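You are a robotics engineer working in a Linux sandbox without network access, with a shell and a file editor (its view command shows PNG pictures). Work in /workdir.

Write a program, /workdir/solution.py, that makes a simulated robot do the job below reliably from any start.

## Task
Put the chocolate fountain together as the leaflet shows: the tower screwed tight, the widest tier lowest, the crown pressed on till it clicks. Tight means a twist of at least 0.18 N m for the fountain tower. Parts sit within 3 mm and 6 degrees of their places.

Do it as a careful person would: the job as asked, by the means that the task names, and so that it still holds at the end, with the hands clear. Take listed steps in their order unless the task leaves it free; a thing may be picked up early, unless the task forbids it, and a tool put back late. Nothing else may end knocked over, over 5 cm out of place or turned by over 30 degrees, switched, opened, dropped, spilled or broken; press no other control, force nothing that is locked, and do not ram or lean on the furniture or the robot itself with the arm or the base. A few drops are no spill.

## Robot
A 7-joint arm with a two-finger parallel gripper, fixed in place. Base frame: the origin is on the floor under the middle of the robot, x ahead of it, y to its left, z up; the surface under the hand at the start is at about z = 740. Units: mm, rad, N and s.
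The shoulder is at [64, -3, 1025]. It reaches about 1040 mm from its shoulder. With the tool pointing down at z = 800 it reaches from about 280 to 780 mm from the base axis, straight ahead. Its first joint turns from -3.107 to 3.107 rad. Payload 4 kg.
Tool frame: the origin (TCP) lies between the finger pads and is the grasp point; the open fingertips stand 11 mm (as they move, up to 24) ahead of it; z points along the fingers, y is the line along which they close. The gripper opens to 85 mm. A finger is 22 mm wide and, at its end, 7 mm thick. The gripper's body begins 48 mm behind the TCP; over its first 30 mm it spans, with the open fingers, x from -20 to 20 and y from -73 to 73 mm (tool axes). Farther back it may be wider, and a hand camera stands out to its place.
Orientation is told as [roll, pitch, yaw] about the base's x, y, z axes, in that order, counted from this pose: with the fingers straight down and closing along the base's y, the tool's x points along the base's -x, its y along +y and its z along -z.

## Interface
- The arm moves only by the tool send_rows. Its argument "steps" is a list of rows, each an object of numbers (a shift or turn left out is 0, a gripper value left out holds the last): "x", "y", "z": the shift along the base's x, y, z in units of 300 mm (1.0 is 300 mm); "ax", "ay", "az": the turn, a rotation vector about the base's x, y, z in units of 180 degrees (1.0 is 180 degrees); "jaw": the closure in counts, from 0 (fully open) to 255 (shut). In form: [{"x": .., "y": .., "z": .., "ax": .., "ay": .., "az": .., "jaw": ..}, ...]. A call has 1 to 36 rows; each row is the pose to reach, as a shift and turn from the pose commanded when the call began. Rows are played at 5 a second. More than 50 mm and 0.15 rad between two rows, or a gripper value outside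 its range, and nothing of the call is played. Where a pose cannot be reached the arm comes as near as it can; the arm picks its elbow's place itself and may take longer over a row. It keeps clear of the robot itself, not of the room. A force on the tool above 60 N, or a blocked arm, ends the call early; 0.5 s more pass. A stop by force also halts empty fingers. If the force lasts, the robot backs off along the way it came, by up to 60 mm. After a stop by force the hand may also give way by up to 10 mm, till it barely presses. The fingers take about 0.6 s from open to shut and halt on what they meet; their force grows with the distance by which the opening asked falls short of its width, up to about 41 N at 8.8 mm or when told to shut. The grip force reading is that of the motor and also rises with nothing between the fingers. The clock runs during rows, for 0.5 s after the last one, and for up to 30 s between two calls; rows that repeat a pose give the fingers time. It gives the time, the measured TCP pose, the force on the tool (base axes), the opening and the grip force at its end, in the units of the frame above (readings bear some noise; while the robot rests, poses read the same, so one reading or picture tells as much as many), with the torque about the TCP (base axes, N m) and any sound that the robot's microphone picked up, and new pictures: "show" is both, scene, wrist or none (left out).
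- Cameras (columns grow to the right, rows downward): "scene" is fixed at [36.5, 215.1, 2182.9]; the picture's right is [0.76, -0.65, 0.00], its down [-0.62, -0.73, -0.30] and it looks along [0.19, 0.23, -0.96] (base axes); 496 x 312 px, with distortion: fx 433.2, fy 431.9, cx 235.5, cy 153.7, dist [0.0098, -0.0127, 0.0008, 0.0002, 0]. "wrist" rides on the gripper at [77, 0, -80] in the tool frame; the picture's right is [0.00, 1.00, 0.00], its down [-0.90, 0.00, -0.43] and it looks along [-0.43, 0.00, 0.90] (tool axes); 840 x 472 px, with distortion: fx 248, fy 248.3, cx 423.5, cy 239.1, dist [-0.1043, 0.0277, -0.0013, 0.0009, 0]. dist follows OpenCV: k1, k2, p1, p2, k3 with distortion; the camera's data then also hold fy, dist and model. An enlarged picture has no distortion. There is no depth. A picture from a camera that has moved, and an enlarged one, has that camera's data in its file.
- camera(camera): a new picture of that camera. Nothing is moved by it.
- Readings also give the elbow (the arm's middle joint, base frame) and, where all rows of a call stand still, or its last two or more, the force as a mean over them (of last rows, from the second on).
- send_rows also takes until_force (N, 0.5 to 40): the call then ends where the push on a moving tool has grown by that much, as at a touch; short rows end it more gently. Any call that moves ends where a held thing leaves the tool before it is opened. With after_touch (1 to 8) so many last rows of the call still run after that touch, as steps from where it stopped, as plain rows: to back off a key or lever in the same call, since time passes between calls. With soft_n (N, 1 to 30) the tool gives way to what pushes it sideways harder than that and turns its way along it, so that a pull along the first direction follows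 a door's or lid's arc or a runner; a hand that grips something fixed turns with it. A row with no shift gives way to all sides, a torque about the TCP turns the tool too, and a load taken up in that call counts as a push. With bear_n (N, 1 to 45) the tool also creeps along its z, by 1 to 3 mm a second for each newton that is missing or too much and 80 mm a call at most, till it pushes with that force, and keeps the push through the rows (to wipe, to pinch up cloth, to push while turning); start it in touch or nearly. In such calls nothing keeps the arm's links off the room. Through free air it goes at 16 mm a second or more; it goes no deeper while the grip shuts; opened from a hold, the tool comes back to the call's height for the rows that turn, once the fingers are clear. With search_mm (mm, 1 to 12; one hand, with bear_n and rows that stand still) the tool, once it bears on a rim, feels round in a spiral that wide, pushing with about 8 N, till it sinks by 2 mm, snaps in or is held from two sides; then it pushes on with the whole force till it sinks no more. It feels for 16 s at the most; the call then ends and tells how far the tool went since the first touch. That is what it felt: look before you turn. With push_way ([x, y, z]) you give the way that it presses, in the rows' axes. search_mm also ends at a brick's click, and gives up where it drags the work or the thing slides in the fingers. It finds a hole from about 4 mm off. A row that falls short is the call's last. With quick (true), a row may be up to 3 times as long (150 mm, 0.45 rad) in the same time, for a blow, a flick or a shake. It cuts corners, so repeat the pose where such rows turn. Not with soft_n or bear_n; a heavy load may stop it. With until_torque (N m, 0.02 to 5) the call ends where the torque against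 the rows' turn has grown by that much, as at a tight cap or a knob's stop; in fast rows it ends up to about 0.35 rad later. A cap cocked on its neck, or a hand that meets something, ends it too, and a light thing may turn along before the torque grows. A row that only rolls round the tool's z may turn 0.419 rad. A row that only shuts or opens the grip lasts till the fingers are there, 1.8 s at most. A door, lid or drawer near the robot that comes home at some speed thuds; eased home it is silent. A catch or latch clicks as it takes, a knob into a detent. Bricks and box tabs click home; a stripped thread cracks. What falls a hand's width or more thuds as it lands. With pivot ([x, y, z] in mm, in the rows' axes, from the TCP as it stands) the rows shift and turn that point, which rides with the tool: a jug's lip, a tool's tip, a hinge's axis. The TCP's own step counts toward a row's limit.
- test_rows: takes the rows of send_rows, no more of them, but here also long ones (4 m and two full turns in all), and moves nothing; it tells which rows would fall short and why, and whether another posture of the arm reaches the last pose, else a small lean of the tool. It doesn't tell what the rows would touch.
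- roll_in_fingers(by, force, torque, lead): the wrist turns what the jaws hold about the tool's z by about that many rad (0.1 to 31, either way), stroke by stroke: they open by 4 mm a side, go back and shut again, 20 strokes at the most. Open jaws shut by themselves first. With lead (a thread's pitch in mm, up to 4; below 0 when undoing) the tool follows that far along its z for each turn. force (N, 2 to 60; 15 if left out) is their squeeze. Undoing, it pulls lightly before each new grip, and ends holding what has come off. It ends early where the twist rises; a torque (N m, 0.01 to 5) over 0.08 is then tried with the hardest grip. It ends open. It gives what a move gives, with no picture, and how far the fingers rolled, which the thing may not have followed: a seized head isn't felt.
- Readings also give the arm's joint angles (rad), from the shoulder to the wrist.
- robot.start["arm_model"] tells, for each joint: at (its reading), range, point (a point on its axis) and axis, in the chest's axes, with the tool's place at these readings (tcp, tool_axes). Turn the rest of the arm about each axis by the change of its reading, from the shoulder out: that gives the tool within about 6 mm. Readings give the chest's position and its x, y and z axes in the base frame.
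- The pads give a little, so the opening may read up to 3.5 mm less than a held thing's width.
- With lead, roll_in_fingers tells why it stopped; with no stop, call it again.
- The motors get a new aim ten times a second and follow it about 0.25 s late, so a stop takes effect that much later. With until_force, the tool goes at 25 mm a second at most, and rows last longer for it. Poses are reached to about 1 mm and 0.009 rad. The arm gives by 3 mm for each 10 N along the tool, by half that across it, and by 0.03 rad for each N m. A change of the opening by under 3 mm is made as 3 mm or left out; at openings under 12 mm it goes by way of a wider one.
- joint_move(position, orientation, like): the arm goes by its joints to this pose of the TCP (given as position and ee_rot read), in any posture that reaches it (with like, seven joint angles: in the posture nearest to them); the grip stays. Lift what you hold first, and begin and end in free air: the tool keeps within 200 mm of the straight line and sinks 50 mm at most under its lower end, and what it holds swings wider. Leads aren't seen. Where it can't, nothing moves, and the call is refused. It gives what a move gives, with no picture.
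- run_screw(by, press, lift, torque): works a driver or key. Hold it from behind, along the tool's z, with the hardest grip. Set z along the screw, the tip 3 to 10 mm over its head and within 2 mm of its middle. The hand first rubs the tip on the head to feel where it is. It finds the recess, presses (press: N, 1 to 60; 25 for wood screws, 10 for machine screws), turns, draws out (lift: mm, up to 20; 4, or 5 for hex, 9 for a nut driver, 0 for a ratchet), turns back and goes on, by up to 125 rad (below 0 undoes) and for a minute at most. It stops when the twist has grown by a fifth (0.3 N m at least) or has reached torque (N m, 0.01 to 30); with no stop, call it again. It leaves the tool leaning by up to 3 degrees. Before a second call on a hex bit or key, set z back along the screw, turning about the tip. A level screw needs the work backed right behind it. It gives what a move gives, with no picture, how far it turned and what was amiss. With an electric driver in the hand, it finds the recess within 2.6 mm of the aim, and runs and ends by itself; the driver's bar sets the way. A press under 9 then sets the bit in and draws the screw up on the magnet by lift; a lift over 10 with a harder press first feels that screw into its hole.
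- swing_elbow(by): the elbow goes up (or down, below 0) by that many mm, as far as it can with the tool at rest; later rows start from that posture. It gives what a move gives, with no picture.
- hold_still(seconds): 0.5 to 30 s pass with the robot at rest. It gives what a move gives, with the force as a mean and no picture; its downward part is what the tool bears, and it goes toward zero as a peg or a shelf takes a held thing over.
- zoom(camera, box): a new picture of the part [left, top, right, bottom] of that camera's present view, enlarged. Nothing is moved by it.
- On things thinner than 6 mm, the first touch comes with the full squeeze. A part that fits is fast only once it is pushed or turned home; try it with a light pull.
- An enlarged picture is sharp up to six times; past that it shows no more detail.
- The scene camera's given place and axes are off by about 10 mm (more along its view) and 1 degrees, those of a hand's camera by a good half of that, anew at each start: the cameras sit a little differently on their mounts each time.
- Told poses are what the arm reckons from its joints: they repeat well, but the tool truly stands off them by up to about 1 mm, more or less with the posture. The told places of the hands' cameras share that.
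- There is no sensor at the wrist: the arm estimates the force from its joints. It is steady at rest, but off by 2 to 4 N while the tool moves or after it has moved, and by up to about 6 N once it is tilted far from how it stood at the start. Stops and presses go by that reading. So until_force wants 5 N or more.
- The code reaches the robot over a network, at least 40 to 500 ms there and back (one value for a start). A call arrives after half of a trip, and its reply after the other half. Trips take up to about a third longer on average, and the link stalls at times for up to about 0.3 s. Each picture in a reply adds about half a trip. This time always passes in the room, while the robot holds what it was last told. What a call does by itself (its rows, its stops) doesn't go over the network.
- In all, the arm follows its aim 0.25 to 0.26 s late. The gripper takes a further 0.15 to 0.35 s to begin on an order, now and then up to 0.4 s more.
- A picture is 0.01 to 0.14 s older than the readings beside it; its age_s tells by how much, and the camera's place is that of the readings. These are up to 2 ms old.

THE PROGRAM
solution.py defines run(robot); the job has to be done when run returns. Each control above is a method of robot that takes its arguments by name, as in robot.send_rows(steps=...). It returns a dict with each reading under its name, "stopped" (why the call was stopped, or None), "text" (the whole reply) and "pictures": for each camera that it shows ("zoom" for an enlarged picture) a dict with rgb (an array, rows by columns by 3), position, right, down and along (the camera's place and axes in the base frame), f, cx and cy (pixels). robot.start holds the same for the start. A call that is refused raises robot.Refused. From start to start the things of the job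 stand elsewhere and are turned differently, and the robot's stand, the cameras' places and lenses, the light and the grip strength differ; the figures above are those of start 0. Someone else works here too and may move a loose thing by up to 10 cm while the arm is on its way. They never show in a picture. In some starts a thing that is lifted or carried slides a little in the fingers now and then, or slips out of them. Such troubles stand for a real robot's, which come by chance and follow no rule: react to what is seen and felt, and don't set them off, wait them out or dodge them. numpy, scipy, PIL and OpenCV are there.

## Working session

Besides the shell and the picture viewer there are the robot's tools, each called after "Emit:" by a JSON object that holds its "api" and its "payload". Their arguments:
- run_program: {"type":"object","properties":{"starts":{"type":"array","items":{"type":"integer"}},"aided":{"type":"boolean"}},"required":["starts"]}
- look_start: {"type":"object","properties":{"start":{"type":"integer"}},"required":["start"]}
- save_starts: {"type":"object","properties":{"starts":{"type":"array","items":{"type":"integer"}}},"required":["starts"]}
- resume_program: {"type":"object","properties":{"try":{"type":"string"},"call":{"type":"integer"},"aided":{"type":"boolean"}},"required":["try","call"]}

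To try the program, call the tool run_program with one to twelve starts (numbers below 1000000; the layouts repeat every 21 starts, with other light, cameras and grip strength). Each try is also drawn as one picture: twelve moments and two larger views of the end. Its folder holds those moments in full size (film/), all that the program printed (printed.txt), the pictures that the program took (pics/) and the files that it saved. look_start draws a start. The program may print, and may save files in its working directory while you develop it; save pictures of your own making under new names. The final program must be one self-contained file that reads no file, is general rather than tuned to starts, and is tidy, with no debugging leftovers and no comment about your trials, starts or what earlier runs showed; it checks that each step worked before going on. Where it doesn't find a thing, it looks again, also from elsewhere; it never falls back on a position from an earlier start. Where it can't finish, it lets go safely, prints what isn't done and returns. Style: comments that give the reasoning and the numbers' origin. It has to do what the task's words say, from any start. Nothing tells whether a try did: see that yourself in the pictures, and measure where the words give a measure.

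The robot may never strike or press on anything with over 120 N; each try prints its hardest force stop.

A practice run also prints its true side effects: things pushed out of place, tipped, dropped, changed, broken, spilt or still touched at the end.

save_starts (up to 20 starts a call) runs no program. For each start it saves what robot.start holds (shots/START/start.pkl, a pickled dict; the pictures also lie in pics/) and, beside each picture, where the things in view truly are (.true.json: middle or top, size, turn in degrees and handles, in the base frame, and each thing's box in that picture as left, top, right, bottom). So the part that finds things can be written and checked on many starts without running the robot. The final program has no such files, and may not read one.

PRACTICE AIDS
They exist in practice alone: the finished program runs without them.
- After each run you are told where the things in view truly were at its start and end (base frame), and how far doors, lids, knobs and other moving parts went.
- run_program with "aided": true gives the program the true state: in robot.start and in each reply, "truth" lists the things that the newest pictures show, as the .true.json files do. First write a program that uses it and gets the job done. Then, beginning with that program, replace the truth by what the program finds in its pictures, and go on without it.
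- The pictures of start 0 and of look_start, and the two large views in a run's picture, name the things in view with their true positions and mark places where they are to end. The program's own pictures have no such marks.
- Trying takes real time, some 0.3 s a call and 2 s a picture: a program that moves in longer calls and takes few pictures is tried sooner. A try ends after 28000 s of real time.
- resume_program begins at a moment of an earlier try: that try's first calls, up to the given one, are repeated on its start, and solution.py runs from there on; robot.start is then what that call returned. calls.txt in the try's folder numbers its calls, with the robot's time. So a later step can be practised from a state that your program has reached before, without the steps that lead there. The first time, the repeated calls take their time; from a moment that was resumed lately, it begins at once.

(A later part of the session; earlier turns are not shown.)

View /workdir/my/m.png

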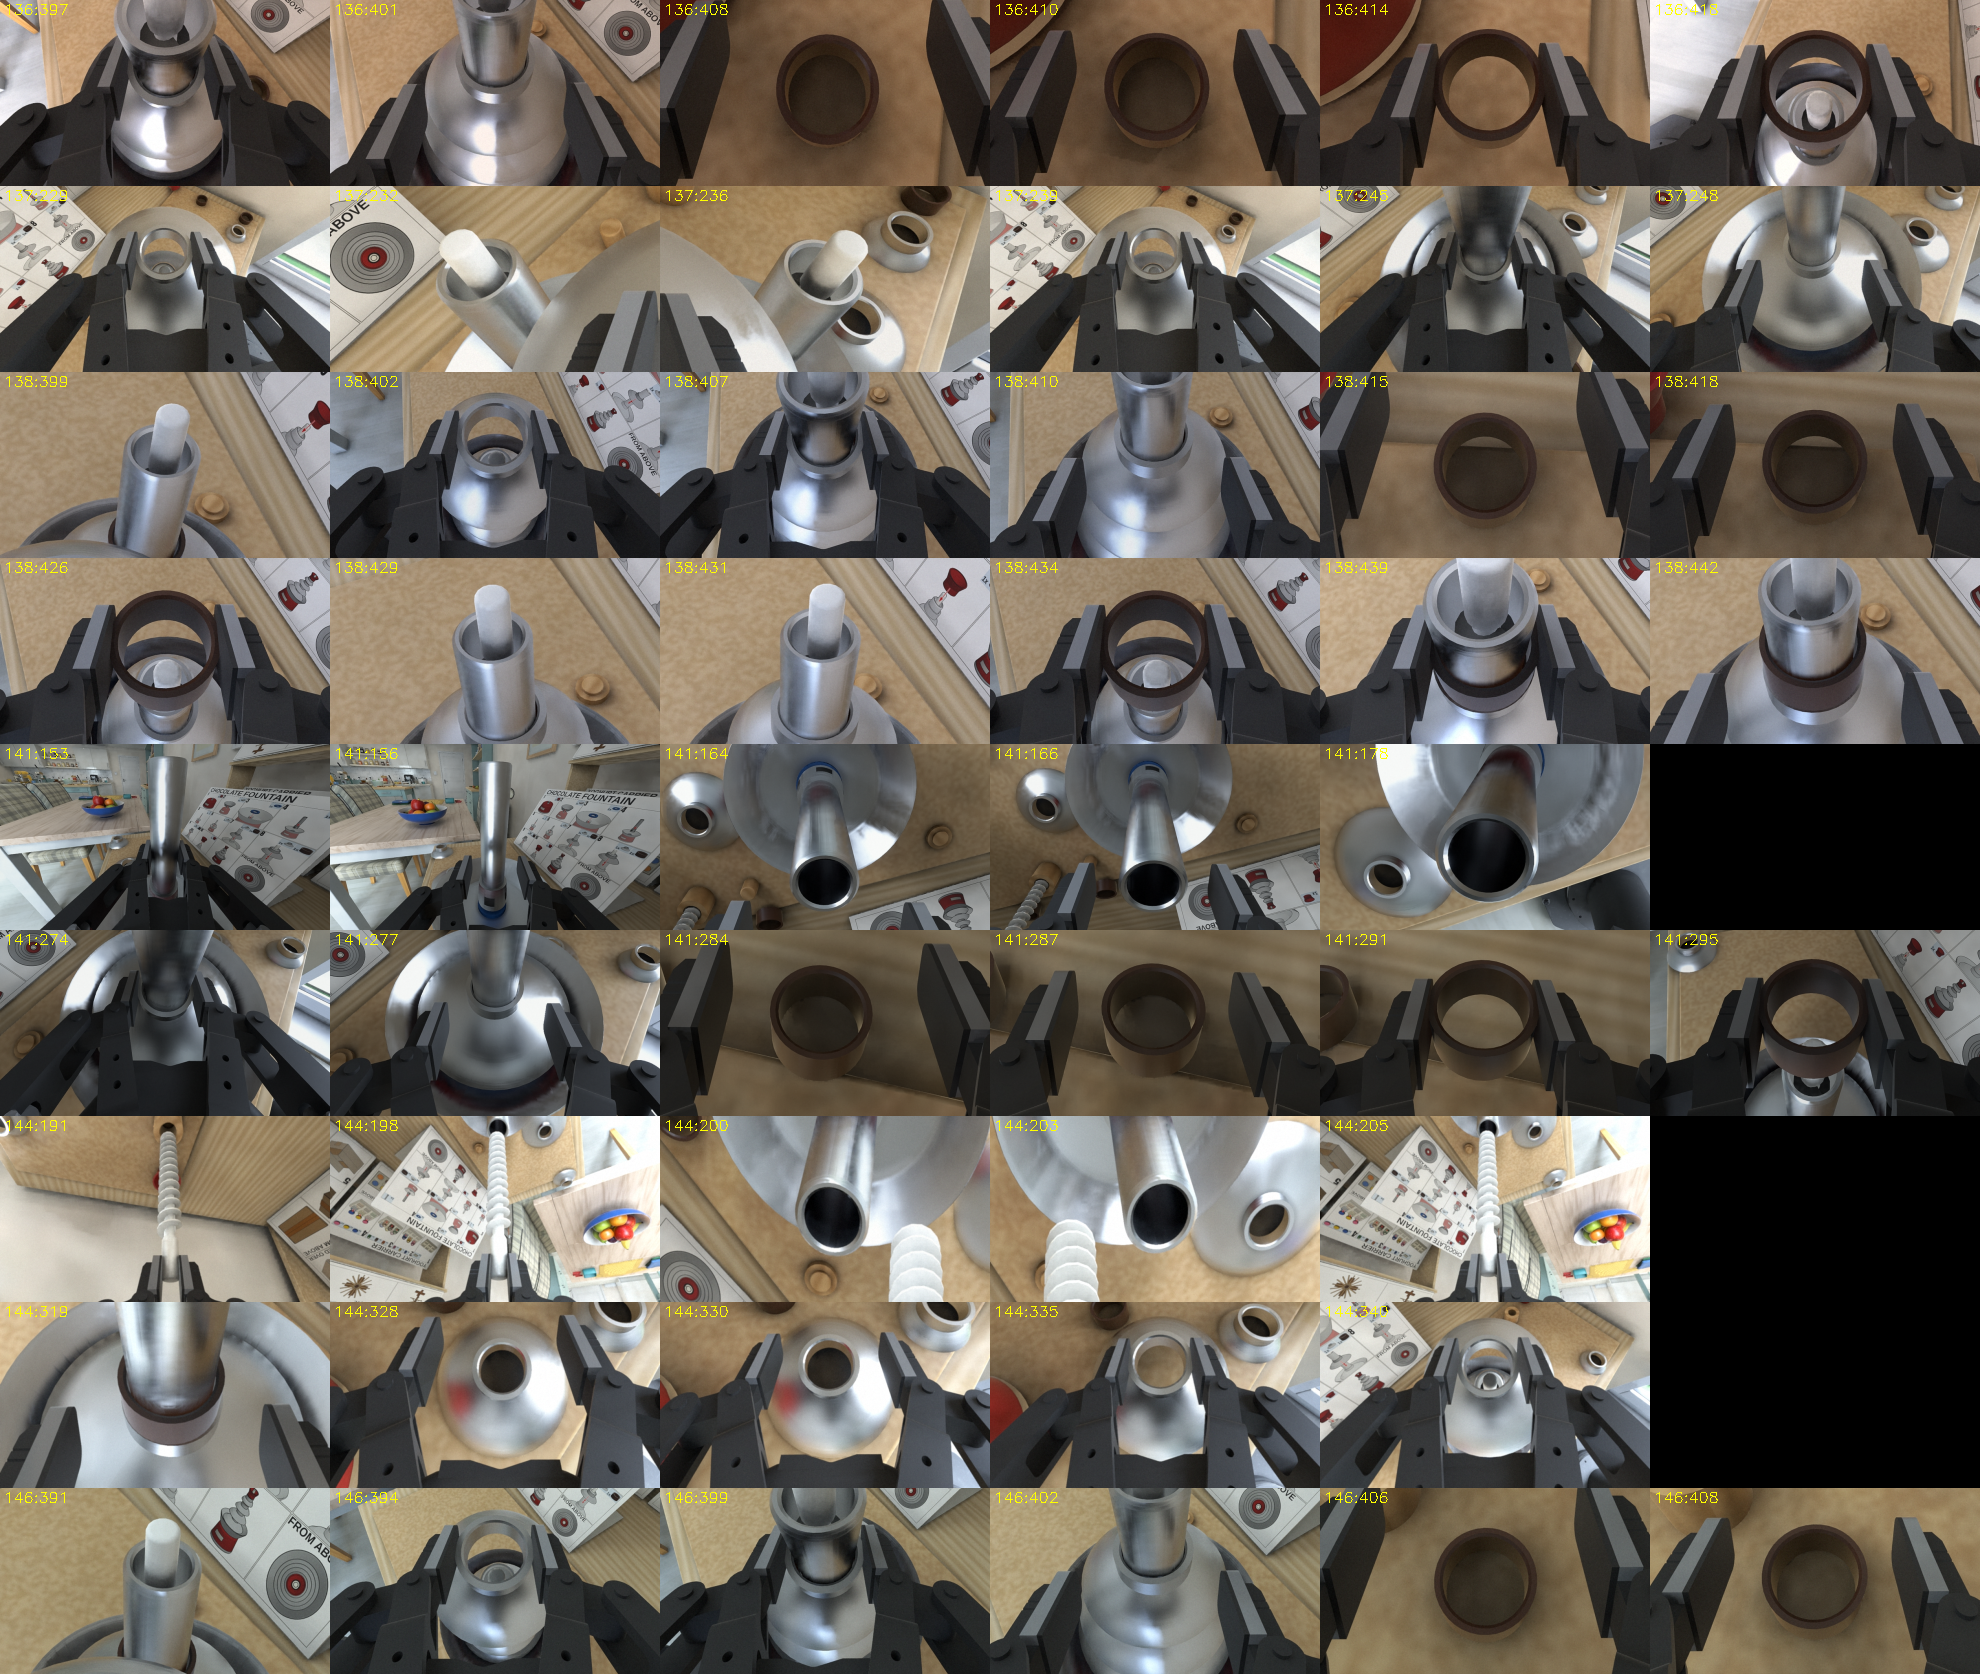

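```bash
cd /workdir && cat > my/at.py <<'E'
import glob,cv2,numpy as np,os
def row(s,a,n=6,run='055',size=(330,186)):
    L=[l.split() for l in open(f'/workdir/runs/{run}_start{s}/calls.txt')]
    Z=[int(l[0]) for l in L if l[3]=='zoom']
    F=sorted(glob.glob(f'/workdir/runs/{run}_start{s}/pics/*_zoom.png'))
    assert len(Z)==len(F),(len(Z),len(F))
    ims=[]
    for c,f in [(c,f) for c,f in zip(Z,F) if c>=a][:n]:
        im=cv2.resize(cv2.imread(f),size,interpolation=cv2.INTER_AREA)
        cv2.putText(im,f'{s}: call {c}',(3,14),0,0.5,(0,255,255),1); ims.append(im)
    while len(ims)<n: ims.append(np.zeros((size[1],size[0],3),np.uint8))
    return np.hstack(ims)
E
python3 - <<'E'
import sys; sys.path.insert(0,'/workdir/my')
from at import *
R=[row(136,395),row(137,229),row(138,399),row(138,424),row(141,153),row(141,272),row(144,188),row(144,317),row(146,390)]
cv2.imwrite('/workdir/my/m.png',np.vstack(R))
E
```

```text
(no output)
```

View /workdir/my/m.png

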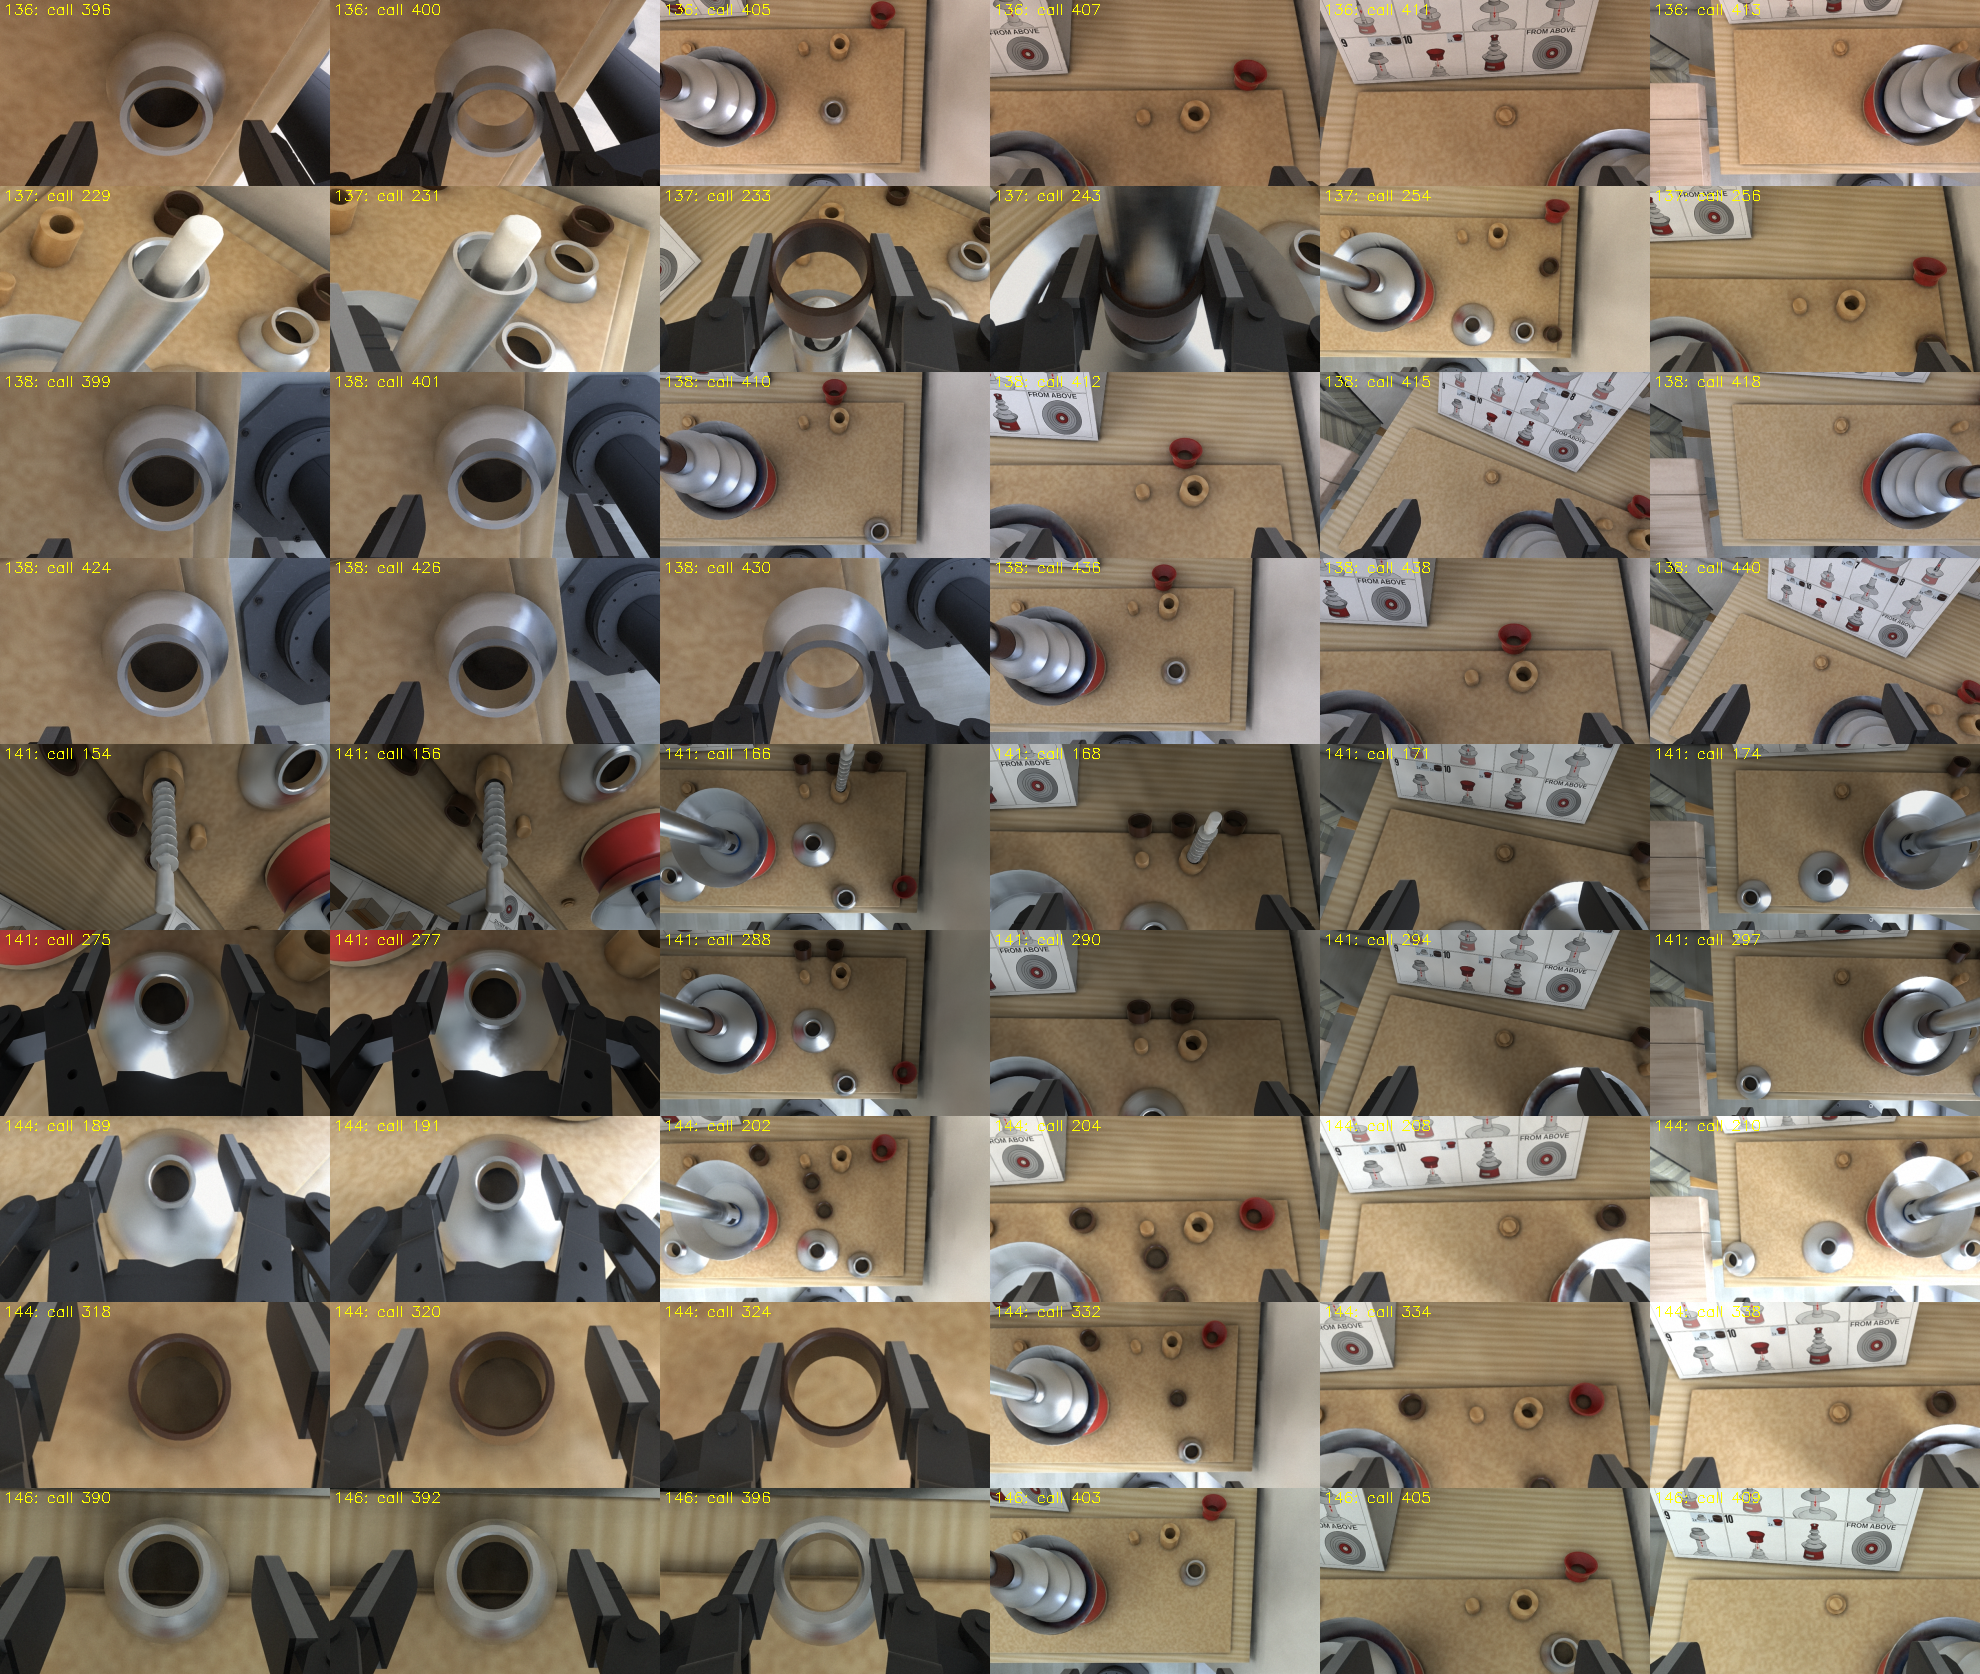

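Emit:
{"api": "run_program", "payload": {"starts": [147,148,149,150,151,152,153,154,156,176,4321,98765]}}

```text
start 147: the program ran to its end; ended at 1044 s after 451 calls; force stops 0; side effects: none; picture: runs/056_start147/film.png
truly, at the start (base frame, mm): fountain motor middle [261.0, 524.0, 806.0], turned -45.0 degrees; fountain bowl middle [114.0, 788.0, 773.0], turned -45.0 degrees; sealing ring middle [263.0, 719.0, 763.0], turned -45.0 degrees; spiral auger middle [523.0, 456.0, 853.0], turned -45.0 degrees; widest tier middle [85.0, 596.0, 770.0], turned -45.0 degrees; spacer sleeve middle [226.0, 380.0, 763.0], turned 138.0 degrees; wide tier middle [329.0, 344.0, 769.0], turned -45.0 degrees; spacer sleeve middle [611.0, 320.0, 763.0], turned -144.0 degrees; narrow tier middle [-34.0, 688.0, 768.0], turned -45.0 degrees; spacer sleeve middle [543.0, 357.0, 763.0], turned -42.0 degrees; narrowest tier middle [411.0, 243.0, 767.0], turned -45.0 degrees; fountain tower middle [429.0, 513.0, 772.0], turned -118.0 degrees; fountain crown middle [496.0, 197.0, 766.0], turned -34.0 degrees
truly, at the end (base frame, mm): fountain motor middle [261.0, 524.0, 806.0], turned -45.0 degrees; fountain bowl middle [261.0, 524.0, 858.0], turned -22.0 degrees; spiral auger middle [261.0, 525.0, 961.0], turned 96.0 degrees; widest tier middle [261.0, 524.0, 887.0], turned -53.0 degrees; wide tier middle [261.0, 524.0, 928.0], turned -44.0 degrees; narrow tier middle [261.0, 525.0, 969.0], turned -74.0 degrees; narrowest tier middle [260.0, 524.0, 1010.0], turned 30.0 degrees; fountain tower middle [261.0, 524.0, 943.0], turned -15.0 degrees; fountain crown middle [261.0, 524.0, 1042.0], turned 49.0 degrees; fountain board middle [275.0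, 539.0, 766.0], turned -45.0 degrees
The fountain is together.

start 148: the program ran to its end; ended at 1097 s after 489 calls; force stops 0; side effects: none; picture: runs/056_start148/film.png
truly, at the start (base frame, mm): fountain motor middle [221.0, 472.0, 806.0], turned 143.0 degrees; fountain bowl middle [125.0, 779.0, 773.0], turned -45.0 degrees; sealing ring middle [273.0, 708.0, 763.0], turned -45.0 degrees; spiral auger middle [530.0, 441.0, 853.0], turned -45.0 degrees; widest tier middle [95.0, 587.0, 770.0], turned -45.0 degrees; spacer sleeve middle [370.0, 505.0, 763.0], turned 128.0 degrees; wide tier middle [338.0, 267.0, 769.0], turned -56.0 degrees; spacer sleeve middle [569.0, 230.0, 758.0], turned -20.0 degrees; narrow tier middle [-51.0, 684.0, 768.0], turned -133.0 degrees; spacer sleeve middle [592.0, 423.0, 763.0], turned 151.0 degrees; narrowest tier middle [463.0, 204.0, 767.0], turned 152.0 degrees; fountain tower middle [454.0, 448.0, 772.0], turned -63.0 degrees; fountain crown middle [680.0, 359.0, 762.0], turned 36.0 degrees; fountain board middle [283.0, 527.0, 766.0], turned -45.0 degrees
truly, at the end (base frame, mm): fountain motor middle [221.0, 472.0, 806.0], turned 143.0 degrees; fountain bowl middle [221.0, 472.0, 858.0], turned -6.0 degrees; spiral auger middle [220.0, 474.0, 961.0], turned -24.0 degrees; widest tier middle [220.0, 473.0, 887.0], turned -38.0 degrees; wide tier middle [220.0, 473.0, 928.0], turned 76.0 degrees; narrow tier middle [220.0, 473.0, 969.0], turned -142.0 degrees; narrowest tier middle [221.0, 473.0, 1010.0], turned -162.0 degrees; fountain tower middle [221.0, 472.0, 943.0], turned -79.0 degrees; fountain crown middle [221.0, 472.0, 1042.0], turned -162.0 degrees; fountain board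 middle [283.0, 527.0, 766.0], turned -45.0 degrees
Setback: the spacer sleeve is no longer where it was.
The fountain is together.

start 149: the program ran to its end; ended at 1133 s after 503 calls; force stops 0; side effects: none; picture: runs/056_start149/film.png
truly, at the start (base frame, mm): fountain motor middle [291.0, 476.0, 806.0], turned -131.0 degrees; fountain bowl middle [164.0, 754.0, 773.0], turned -45.0 degrees; sealing ring middle [313.0, 683.0, 763.0], turned -45.0 degrees; spiral auger middle [570.0, 418.0, 853.0], turned -45.0 degrees; widest tier middle [134.0, 562.0, 770.0], turned -45.0 degrees; spacer sleeve middle [462.0, 144.0, 763.0], turned -138.0 degrees; wide tier middle [582.0, 224.0, 769.0], turned 59.0 degrees; spacer sleeve middle [688.0, 396.0, 758.0], turned -171.0 degrees; narrow tier middle [-51.0, 679.0, 766.0], turned -40.0 degrees; spacer sleeve middle [440.0, 540.0, 763.0], turned -79.0 degrees; narrowest tier middle [708.0, 293.0, 763.0], turned 53.0 degrees; fountain tower middle [360.0, 587.0, 772.0], turned -176.0 degrees; fountain crown middle [413.0, 277.0, 766.0], turned -179.0 degrees
truly, at the end (base frame, mm): fountain motor middle [290.0, 476.0, 806.0], turned -130.0 degrees; fountain bowl middle [291.0, 476.0, 858.0], turned -23.0 degrees; spiral auger middle [289.0, 478.0, 961.0], turned -123.0 degrees; widest tier middle [290.0, 476.0, 887.0], turned -94.0 degrees; wide tier middle [290.0, 476.0, 928.0], turned 133.0 degrees; narrow tier middle [290.0, 476.0, 969.0], turned -87.0 degrees; narrowest tier middle [290.0, 476.0, 1010.0], turned 72.0 degrees; fountain tower middle [290.0, 476.0, 943.0], turned -113.0 degrees; fountain crown middle [290.0, 476.0, 1042.0], turned -147.0 degrees; fountain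 board middle [323.0, 503.0, 766.0], turned -45.0 degrees
Setback: the tower has moved.
Setback: the arm fell short on its way (the held thing left the tool; the commanded pose is now the measured one).
The fountain is together.

start 150: the program ran to its end; ended at 946 s after 460 calls; force stops 0; side effects: none; picture: runs/056_start150/film.png
truly, at the start (base frame, mm): fountain motor middle [283.0, 304.0, 806.0], turned 136.0 degrees; fountain bowl middle [199.0, 646.0, 773.0], turned -45.0 degrees; sealing ring middle [347.0, 575.0, 763.0], turned -45.0 degrees; spiral auger middle [605.0, 310.0, 853.0], turned -45.0 degrees; widest tier middle [169.0, 453.0, 770.0], turned -45.0 degrees; spacer sleeve middle [698.0, 150.0, 758.0], turned 98.0 degrees; wide tier middle [460.0, 250.0, 769.0], turned -126.0 degrees; spacer sleeve middle [405.0, 407.0, 763.0], turned 2.0 degrees; narrow tier middle [50.0, 547.0, 768.0], turned -45.0 degrees; spacer sleeve middle [758.0, 241.0, 758.0], turned 34.0 degrees; narrowest tier middle [535.0, 120.0, 767.0], turned 141.0 degrees; fountain tower middle [332.0, 442.0, 772.0], turned -157.0 degrees; fountain crown middle [629.0, 192.0, 766.0], turned 129.0 degrees
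truly, at the end (base frame, mm): fountain motor middle [283.0, 304.0, 806.0], turned 138.0 degrees; fountain bowl middle [283.0, 304.0, 858.0], turned -17.0 degrees; spiral auger middle [284.0, 304.0, 961.0], turned -23.0 degrees; widest tier middle [283.0, 304.0, 887.0], turned -104.0 degrees; wide tier middle [283.0, 304.0, 928.0], turned -84.0 degrees; narrow tier middle [283.0, 304.0, 969.0], turned -93.0 degrees; narrowest tier middle [283.0, 304.0, 1010.0], turned -166.0 degrees; fountain tower middle [283.0, 304.0, 943.0], turned -116.0 degrees; fountain crown middle [283.0, 304.0, 1042.0], turned -172.0 degrees; fountain board middle [358.0, 395.0, 766.0], turned -45.0 degrees
The fountain is together.

start 151: the program ran to its end; ended at 1044 s after 454 calls; force stops 0; side effects: none; picture: runs/056_start151/film.png
truly, at the start (base frame, mm): fountain motor middle [420.0, 306.0, 806.0], turned -44.0 degrees; fountain bowl middle [270.0, 568.0, 773.0], turned -44.0 degrees; sealing ring middle [420.0, 500.0, 763.0], turned -44.0 degrees; spiral auger middle [683.0, 240.0, 853.0], turned -44.0 degrees; widest tier middle [189.0, 391.0, 770.0], turned -129.0 degrees; spacer sleeve middle [772.0, 222.0, 763.0], turned 86.0 degrees; wide tier middle [468.0, 102.0, 769.0], turned 31.0 degrees; spacer sleeve middle [346.0, 199.0, 763.0], turned 62.0 degrees; narrow tier middle [53.0, 474.0, 765.0], turned 41.0 degrees; spacer sleeve middle [678.0, 10.0, 763.0], turned 150.0 degrees; narrowest tier middle [574.0, 26.0, 767.0], turned -44.0 degrees; fountain tower middle [575.0, 214.0, 772.0], turned 82.0 degrees; fountain crown middle [735.0, 101.0, 766.0], turned -178.0 degrees; fountain board middle [434.0, 320.0, 766.0], turned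 -44.0 degrees
truly, at the end (base frame, mm): fountain motor middle [420.0, 306.0, 806.0], turned -44.0 degrees; fountain bowl middle [420.0, 305.0, 858.0], turned -70.0 degrees; spiral auger middle [419.0, 306.0, 961.0], turned 6.0 degrees; widest tier middle [419.0, 306.0, 887.0], turned -179.0 degrees; wide tier middle [420.0, 306.0, 928.0], turned 51.0 degrees; narrow tier middle [421.0, 305.0, 969.0], turned -37.0 degrees; narrowest tier middle [420.0, 306.0, 1010.0], turned -21.0 degrees; fountain tower middle [420.0, 306.0, 943.0], turned -99.0 degrees; fountain crown middle [420.0, 306.0, 1042.0], turned -127.0 degrees; fountain board middle [434.0, 320.0, 766.0], turned -44.0 degrees
The fountain is together.

start 152: the program ran to its end; ended at 1164 s after 465 calls; force stops 0; side effects: none; picture: runs/056_start152/film.png
truly, at the start (base frame, mm): fountain motor middle [241.0, 421.0, 806.0], turned -45.0 degrees; fountain bowl middle [96.0, 686.0, 773.0], turned -45.0 degrees; sealing ring middle [244.0, 615.0, 763.0], turned -45.0 degrees; spiral auger middle [502.0, 350.0, 853.0], turned -45.0 degrees; widest tier middle [66.0, 494.0, 770.0], turned -45.0 degrees; spacer sleeve middle [396.0, 529.0, 763.0], turned -146.0 degrees; wide tier middle [332.0, 210.0, 769.0], turned -73.0 degrees; spacer sleeve middle [169.0, 321.0, 763.0], turned -152.0 degrees; narrow tier middle [-96.0, 627.0, 768.0], turned -63.0 degrees; spacer sleeve middle [551.0, 191.0, 763.0], turned -51.0 degrees; narrowest tier middle [416.0, 96.0, 767.0], turned -112.0 degrees; fountain tower middle [189.0, 559.0, 772.0], turned -7.0 degrees; fountain crown middle [593.0, 326.0, 766.0], turned 31.0 degrees
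truly, at the end (base frame, mm): fountain motor middle [241.0, 421.0, 806.0], turned -45.0 degrees; fountain bowl middle [240.0, 421.0, 858.0], turned -15.0 degrees; spiral auger middle [242.0, 421.0, 961.0], turned -13.0 degrees; widest tier middle [241.0, 421.0, 887.0], turned 95.0 degrees; wide tier middle [241.0, 422.0, 928.0], turned -116.0 degrees; narrow tier middle [241.0, 422.0, 969.0], turned -85.0 degrees; narrowest tier middle [240.0, 422.0, 1010.0], turned -45.0 degrees; fountain tower middle [241.0, 421.0, 943.0], turned -51.0 degrees; fountain crown middle [241.0, 421.0, 1042.0], turned 29.0 degrees; fountain board middle [255.0, 435.0, 766.0], turned -45.0 degrees
Setback: the spacer sleeve has moved.
The fountain is together.

start 153: the program ran to its end; ended at 920 s after 439 calls; force stops 0; side effects: none; picture: runs/056_start153/film.png
truly, at the start (base frame, mm): fountain motor middle [282.0, 509.0, 806.0], turned -46.0 degrees; fountain bowl middle [140.0, 776.0, 773.0], turned -46.0 degrees; sealing ring middle [288.0, 704.0, 763.0], turned -46.0 degrees; spiral auger middle [543.0, 435.0, 853.0], turned -46.0 degrees; widest tier middle [108.0, 584.0, 770.0], turned -46.0 degrees; spacer sleeve middle [591.0, 483.0, 758.0], turned -7.0 degrees; wide tier middle [347.0, 328.0, 769.0], turned -46.0 degrees; spacer sleeve middle [516.0, 164.0, 759.0], turned -62.0 degrees; narrow tier middle [-19.0, 720.0, 768.0], turned -133.0 degrees; spacer sleeve middle [610.0, 314.0, 763.0], turned -145.0 degrees; narrowest tier middle [401.0, 185.0, 767.0], turned -133.0 degrees; fountain tower middle [511.0, 540.0, 769.0], turned 20.0 degrees; fountain crown middle [636.0, 413.0, 766.0], turned -75.0 degrees; fountain board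 middle [296.0, 523.0, 766.0], turned -46.0 degrees
truly, at the end (base frame, mm): fountain motor middle [282.0, 509.0, 806.0], turned -46.0 degrees; fountain bowl middle [282.0, 510.0, 858.0], turned -25.0 degrees; spiral auger middle [282.0, 510.0, 961.0], turned 82.0 degrees; widest tier middle [282.0, 509.0, 887.0], turned -66.0 degrees; wide tier middle [282.0, 509.0, 928.0], turned -45.0 degrees; narrow tier middle [282.0, 509.0, 969.0], turned 159.0 degrees; narrowest tier middle [281.0, 510.0, 1010.0], turned -61.0 degrees; fountain tower middle [282.0, 509.0, 943.0], turned -64.0 degrees; fountain crown middle [282.0, 509.0, 1042.0], turned -63.0 degrees; fountain board middle [296.0, 523.0, 766.0], turned -46.0 degrees
The fountain is together.

start 154: the program ran to its end; ended at 1147 s after 518 calls; force stops 0; side effects: none; picture: runs/056_start154/film.png
truly, at the start (base frame, mm): fountain motor middle [222.0, 425.0, 806.0], turned -45.0 degrees; fountain bowl middle [77.0, 691.0, 773.0], turned -45.0 degrees; sealing ring middle [226.0, 619.0, 763.0], turned -45.0 degrees; spiral auger middle [483.0, 353.0, 853.0], turned -45.0 degrees; widest tier middle [47.0, 498.0, 770.0], turned -45.0 degrees; spacer sleeve middle [391.0, 318.0, 763.0], turned -75.0 degrees; wide tier middle [292.0, 227.0, 769.0], turned 145.0 degrees; spacer sleeve middle [375.0, 458.0, 763.0], turned 71.0 degrees; narrow tier middle [-121.0, 647.0, 768.0], turned -135.0 degrees; spacer sleeve middle [578.0, 194.0, 758.0], turned 177.0 degrees; narrowest tier middle [411.0, 139.0, 767.0], turned 103.0 degrees; fountain tower middle [542.0, 377.0, 768.0], turned 155.0 degrees; fountain crown middle [630.0, 271.0, 762.0], turned 69.0 degrees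; fountain board middle [236.0, 439.0, 766.0], turned -45.0 degrees
truly, at the end (base frame, mm): fountain motor middle [221.0, 425.0, 806.0], turned -45.0 degrees; fountain bowl middle [222.0, 425.0, 858.0], turned -26.0 degrees; spiral auger middle [220.0, 424.0, 961.0], turned -1.0 degrees; widest tier middle [221.0, 425.0, 887.0], turned 96.0 degrees; wide tier middle [221.0, 425.0, 928.0], turned 111.0 degrees; narrow tier middle [221.0, 425.0, 969.0], turned -143.0 degrees; narrowest tier middle [221.0, 426.0, 1010.0], turned -161.0 degrees; fountain tower middle [221.0, 425.0, 943.0], turned -51.0 degrees; fountain crown middle [221.0, 425.0, 1042.0], turned -166.0 degrees; fountain board middle [236.0, 439.0, 766.0], turned -45.0 degrees
Setback: the arm fell short on its way (the held thing left the tool; the commanded pose is now the measured one).
Setback: the narrowest tier is no longer where it was.
The fountain is together.

start 156: the program ran to its end; ended at 880 s after 432 calls; force stops 0; side effects: none; picture: runs/056_start156/film.png
truly, at the start (base frame, mm): fountain motor middle [560.0, 195.0, 806.0], turned -91.0 degrees; fountain bowl middle [650.0, 484.0, 773.0], turned -91.0 degrees; sealing ring middle [702.0, 328.0, 763.0], turned -91.0 degrees; spiral auger middle [690.0, -42.0, 853.0], turned -91.0 degrees; widest tier middle [491.0, 372.0, 770.0], turned -91.0 degrees; spacer sleeve middle [727.0, 144.0, 763.0], turned 90.0 degrees; wide tier middle [476.0, 22.0, 769.0], turned -91.0 degrees; spacer sleeve middle [668.0, -218.0, 759.0], turned 141.0 degrees; narrow tier middle [476.0, 522.0, 768.0], turned -91.0 degrees; spacer sleeve middle [514.0, -84.0, 763.0], turned 43.0 degrees; narrowest tier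 middle [559.0, -217.0, 764.0], turned 38.0 degrees; fountain tower middle [725.0, 19.0, 848.0], turned -65.0 degrees; fountain crown middle [642.0, 24.0, 766.0], turned 14.0 degrees; fountain board middle [580.0, 195.0, 766.0], turned -91.0 degrees
truly, at the end (base frame, mm): fountain motor middle [559.0, 195.0, 806.0], turned -91.0 degrees; fountain bowl middle [560.0, 195.0, 858.0], turned -124.0 degrees; spiral auger middle [560.0, 196.0, 961.0], turned -93.0 degrees; widest tier middle [560.0, 195.0, 887.0], turned -105.0 degrees; wide tier middle [560.0, 195.0, 928.0], turned -61.0 degrees; narrow tier middle [559.0, 195.0, 969.0], turned -125.0 degrees; narrowest tier middle [559.0, 195.0, 1010.0], turned 108.0 degrees; fountain tower middle [559.0, 195.0, 943.0], turned -55.0 degrees; fountain crown middle [559.0, 195.0, 1042.0], turned 31.0 degrees; fountain board middle [580.0, 195.0, 766.0], turned -91.0 degrees
The fountain is together.

start 176: the program ran to its end; ended at 1061 s after 468 calls; force stops 0; side effects: none; picture: runs/056_start176/film.png
truly, at the start (base frame, mm): fountain motor middle [308.0, 486.0, 806.0], turned -45.0 degrees; fountain bowl middle [163.0, 752.0, 773.0], turned -45.0 degrees; sealing ring middle [312.0, 681.0, 763.0], turned -45.0 degrees; spiral auger middle [570.0, 416.0, 853.0], turned -45.0 degrees; widest tier middle [134.0, 559.0, 770.0], turned -45.0 degrees; spacer sleeve middle [525.0, 442.0, 763.0], turned -139.0 degrees; wide tier middle [413.0, 242.0, 769.0], turned -23.0 degrees; spacer sleeve middle [612.0, 474.0, 758.0], turned 117.0 degrees; narrow tier middle [-50.0, 705.0, 766.0], turned -12.0 degrees; spacer sleeve middle [593.0, 233.0, 763.0], turned 42.0 degrees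; narrowest tier middle [502.0, 113.0, 764.0], turned 54.0 degrees; fountain tower middle [734.0, 303.0, 760.0], turned -50.0 degrees; fountain crown middle [497.0, 527.0, 766.0], turned 178.0 degrees; fountain board middle [322.0, 501.0, 766.0], turned -45.0 degrees
truly, at the end (base frame, mm): fountain motor middle [308.0, 486.0, 806.0], turned -47.0 degrees; fountain bowl middle [308.0, 487.0, 858.0], turned -28.0 degrees; spiral auger middle [308.0, 486.0, 961.0], turned 34.0 degrees; widest tier middle [308.0, 486.0, 887.0], turned -66.0 degrees; wide tier middle [309.0, 486.0, 928.0], turned -1.0 degrees; narrow tier middle [308.0, 487.0, 969.0], turned -49.0 degrees; narrowest tier middle [308.0, 486.0, 1010.0], turned 77.0 degrees; fountain tower middle [308.0, 486.0, 943.0], turned 63.0 degrees; fountain crown middle [308.0, 486.0, 1042.0], turned -167.0 degrees; fountain board middle [323.0, 501.0, 766.0], turned -45.0 degrees
The fountain is together.

start 4321: the program ran to its end; ended at 1051 s after 461 calls; force stops 0; side effects: none; picture: runs/056_start4321/film.png
truly, at the start (base frame, mm): fountain motor middle [273.0, 522.0, 806.0], turned -45.0 degrees; fountain bowl middle [128.0, 787.0, 773.0], turned -45.0 degrees; sealing ring middle [276.0, 716.0, 763.0], turned -45.0 degrees; spiral auger middle [534.0, 451.0, 853.0], turned -45.0 degrees; widest tier middle [98.0, 595.0, 770.0], turned -45.0 degrees; spacer sleeve middle [617.0, 354.0, 763.0], turned 155.0 degrees; wide tier middle [431.0, 306.0, 769.0], turned 142.0 degrees; spacer sleeve middle [481.0, 412.0, 763.0], turned 149.0 degrees; narrow tier middle [-21.0, 688.0, 768.0], turned -45.0 degrees; spacer sleeve middle [522.0, 526.0, 763.0], turned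 -95.0 degrees; narrowest tier middle [550.0, 248.0, 767.0], turned 92.0 degrees; fountain tower middle [363.0, 663.0, 769.0], turned 93.0 degrees; fountain crown middle [418.0, 554.0, 766.0], turned -46.0 degrees
truly, at the end (base frame, mm): fountain motor middle [273.0, 522.0, 806.0], turned -45.0 degrees; fountain bowl middle [272.0, 522.0, 858.0], turned -25.0 degrees; spiral auger middle [272.0, 523.0, 961.0], turned 94.0 degrees; widest tier middle [273.0, 522.0, 887.0], turned -64.0 degrees; wide tier middle [273.0, 522.0, 928.0], turned 153.0 degrees; narrow tier middle [272.0, 522.0, 969.0], turned -63.0 degrees; narrowest tier middle [273.0, 522.0, 1010.0], turned 144.0 degrees; fountain tower middle [273.0, 522.0, 943.0], turned -11.0 degrees; fountain crown middle [273.0, 522.0, 1042.0], turned -53.0 degrees; fountain board middle [287.0, 536.0, 766.0], turned -45.0 degrees
The fountain is together.

start 98765: the program ran to its end; ended at 949 s after 456 calls; force stops 0; side effects: none; picture: runs/056_start98765/film.png
truly, at the start (base frame, mm): fountain motor middle [291.0, 476.0, 806.0], turned -131.0 degrees; fountain bowl middle [164.0, 754.0, 773.0], turned -45.0 degrees; sealing ring middle [313.0, 683.0, 763.0], turned -45.0 degrees; spiral auger middle [571.0, 418.0, 853.0], turned -45.0 degrees; widest tier middle [134.0, 562.0, 770.0], turned -45.0 degrees; spacer sleeve middle [462.0, 144.0, 763.0], turned -138.0 degrees; wide tier middle [582.0, 224.0, 769.0], turned 59.0 degrees; spacer sleeve middle [688.0, 396.0, 758.0], turned -171.0 degrees; narrow tier middle [-51.0, 679.0, 766.0], turned -40.0 degrees; spacer sleeve middle [441.0, 540.0, 763.0], turned -79.0 degrees; narrowest tier middle [708.0, 293.0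, 763.0], turned 53.0 degrees; fountain tower middle [361.0, 587.0, 772.0], turned -176.0 degrees; fountain crown middle [413.0, 277.0, 766.0], turned -179.0 degrees
truly, at the end (base frame, mm): fountain motor middle [291.0, 476.0, 806.0], turned -131.0 degrees; fountain bowl middle [290.0, 476.0, 858.0], turned -16.0 degrees; spiral auger middle [291.0, 478.0, 961.0], turned 95.0 degrees; widest tier middle [290.0, 476.0, 887.0], turned -65.0 degrees; wide tier middle [290.0, 476.0, 928.0], turned 120.0 degrees; narrow tier middle [290.0, 476.0, 969.0], turned -84.0 degrees; narrowest tier middle [290.0, 476.0, 1010.0], turned 71.0 degrees; fountain tower middle [291.0, 476.0, 943.0], turned -65.0 degrees; fountain crown middle [291.0, 476.0, 1042.0], turned -133.0 degrees; fountain board middle [323.0, 503.0, 766.0], turned -45.0 degrees
The fountain is together.
```

```bash
cd /workdir && sed -n 1,130p solution.py; grep -n -i "trial\|start [0-9]\|earlier run\|debug\|TODO\|practice\|layout" solution.py
```

```text
"""Puts the chocolate fountain together in the leaflet's order.

Every part is a body of revolution, so one model does for all of them: its cross-section.
The wrist camera finds a part by fitting that model to the edges in enlarged pictures, and a
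planner picks a grip and a way that keep the hand clear of all else.  Each part is looked at
just before it is gripped, measured again in the fingers, and checked in its seat.
Units are mm, rad and N; places are in the base frame unless a name says otherwise.
"""
import itertools
from collections import namedtuple

import cv2
import numpy as np
from scipy.ndimage import maximum_filter, minimum_filter
from scipy.optimize import least_squares
from scipy.sparse.csgraph import dijkstra
from scipy.spatial.transform import Rotation

UP = np.array([0.0, 0.0, 1.0])
TABLE_Z = 740.0                     # told with the task
BOARD_Z = TABLE_Z + 12.0            # the parts are laid out on a board 800 x 340 x 12
BOARD_HALF = np.array([400.0, 170.0])
TABLE_HALF = np.array([458.0, 270.0])       # about the table's size, as deep as parts may have rolled
WALL_GAP = 15.0                             # a wall may rise this close beyond the table's end
STAND_OFF = 60.0                            # a part is looked at from this far before it is gripped


class Trouble(Exception):
    """A step went wrong in a way that a fresh look and another try may mend."""


class NoWay(Trouble):
    """There is no safe way to a pose; the arm is still in free air."""


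class Moved(Trouble):
    """A part is seen a little off its place, and its grip has to be planned anew."""


def unit(v):
    v = np.asarray(v, float)
    return v / np.maximum(np.linalg.norm(v, axis=-1, keepdims=True), 1e-12)


def turn(rotvec):
    return Rotation.from_rotvec(rotvec).as_matrix()


def angle(a, b):
    return float(np.arccos(np.clip(np.dot(a, b), -1, 1)))


def heading(azimuth):
    return np.stack([np.cos(azimuth), np.sin(azimuth), np.zeros_like(azimuth)], -1)


def turn_onto(a, b):
    """The least turn that takes direction a to direction b."""
    n = np.cross(a, b)
    return turn(angle(a, b) * (unit(n) if np.linalg.norm(n) > 1e-9 else across(a)[0]))


def combinations(*choices):
    """A row for each way to take one value from each of the choices."""
    return np.array(list(itertools.product(*choices)))


def across(axis):
    """Two unit vectors square to the axis and to each other."""
    e = unit(np.cross(axis, [1.0, 0, 0] if abs(axis[0]) < 0.9 else [0, 1.0, 0]))
    return e, np.cross(axis, e)


# ------------------------------------------------------------------------------- the parts

NEAR = 110        # distances to a part are told up to here: the wrist's radius and a margin
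WALL = 100        # a wall's edge label is this plus its number, which sets it apart from a rim's


class Shape:
    """A body of revolution.  section: its (radius, height) corners, outside upward;
    rims: the corners that show as sharp circles; walls: the sides that show an outline; marks: the
    edges (a rim, or WALL + a wall) that tell it from its like, or one of its ends from the other."""

    def __init__(self, name, colour, section, rims, walls, marks=()):
        self.name, self.colour, self.marks = name, colour, marks or rims[:1]
        self.section = np.array(section, float)
        self.rims, self.walls = rims, walls
        self.radius, self.height = self.section.max(0)
        self.size = np.hypot(self.radius, self.height / 2)
        # Signed distance to the section on a 1 mm grid, for clearances.
        z, r = np.meshgrid(np.arange(-NEAR, self.height + NEAR + 1), np.arange(self.radius + NEAR + 1))
        p = np.stack([r, z], -1)[:, :, None]
        a, d = self.section, np.roll(self.section, -1, 0) - self.section
        t = np.clip(((p - a) * d).sum(-1) / (d * d).sum(-1), 0, 1)
        gaps = np.linalg.norm(p - a - t[..., None] * d, axis=-1)
        gaps[..., (a[:, 0] == 0) & (d[:, 0] == 0)] = np.inf       # the axis is no surface
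        s = (p[..., 1] + 1e-3 - a[:, 1]) / np.where(d[:, 1] == 0, 1e-9, d[:, 1])
        inside = ((s > 0) & (s <= 1) & (a[:, 0] + s * d[:, 0] > p[..., 0] + 1e-3)).sum(-1) % 2
        self.field = (gaps.min(-1) * (1 - 2 * inside)).astype(np.float32)


def tier_shape(name, radius, height):
    """A domed skirt under a collar; the bore and the collar are alike on all tiers."""
    neck = height - 14.5
    return Shape(name, 'grey',
                 [(radius, 0), (0.55 * radius + 11, 0.62 * neck), (22.2, neck), (22.2, height), (18.7, height),
                  (17.5, height - 1.3), (17.5, height - 17.3), (21, height - 18), (radius - 2.5, 0)],
                 rims=[0, 2, 3, 5, 6], walls=[2])


# The sections were measured in enlarged pictures of the parts, to about 0.3 mm.
MOTOR = Shape('motor', 'red',
              [(77.5, 0), (77.7, 16), (67.8, 77.8), (60, 82), (12, 85), (12, 105), (10, 108.3), (0, 108.3), (0, 0)],
              rims=[1, 2, 5, 6], walls=[1, 4])
BOWL = Shape('bowl', 'grey', [(66, 0), (92, 42), (89.5, 42), (63.4, 4.2), (12.4, 4), (12.5, 0)],
             rims=[1, 3, 4, 5], walls=[0])
RING = Shape('sealing ring', 'blue', [(24, 0), (24, 6), (14, 6), (12.5, 4.8), (12.5, 1.2), (14, 0)],
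             rims=[1, 0, 3, 4], walls=[])
TOWER = Shape('tower', 'grey',
              [(23.1, 0), (21.1, 40), (17, 40), (17, 190), (15.55, 193), (13.85, 193), (13.85, 0)],
              rims=[0, 1, 2, 4, 5, 6], walls=[0, 2], marks=[0, 1, WALL])
AUGER = Shape('auger', 'grey',
              [(7.5, 0), (11, 4.5), (11, 160), (5, 163), (7, 168), (7, 201), (6, 202), (0, 202), (0, 0)],
              rims=[1, 5], walls=[1, 4], marks=[5, WALL + 4])
SLEEVE = Shape('spacer sleeve', 'dark', [(21, 0), (21, 22), (17.5, 22), (17.5, 0)],
               rims=[0, 1, 2, 3], walls=[0], marks=[1, WALL])
CROWN = Shape('crown', 'red',
              [(21.4, 0), (21.4, 12), (29, 28), (26, 28), (13.5, 12.2), (16.8, 12), (16.8, 1.3), (18, 0)],
              rims=[2, 0, 3, 4, 6], walls=[0, 1])
```

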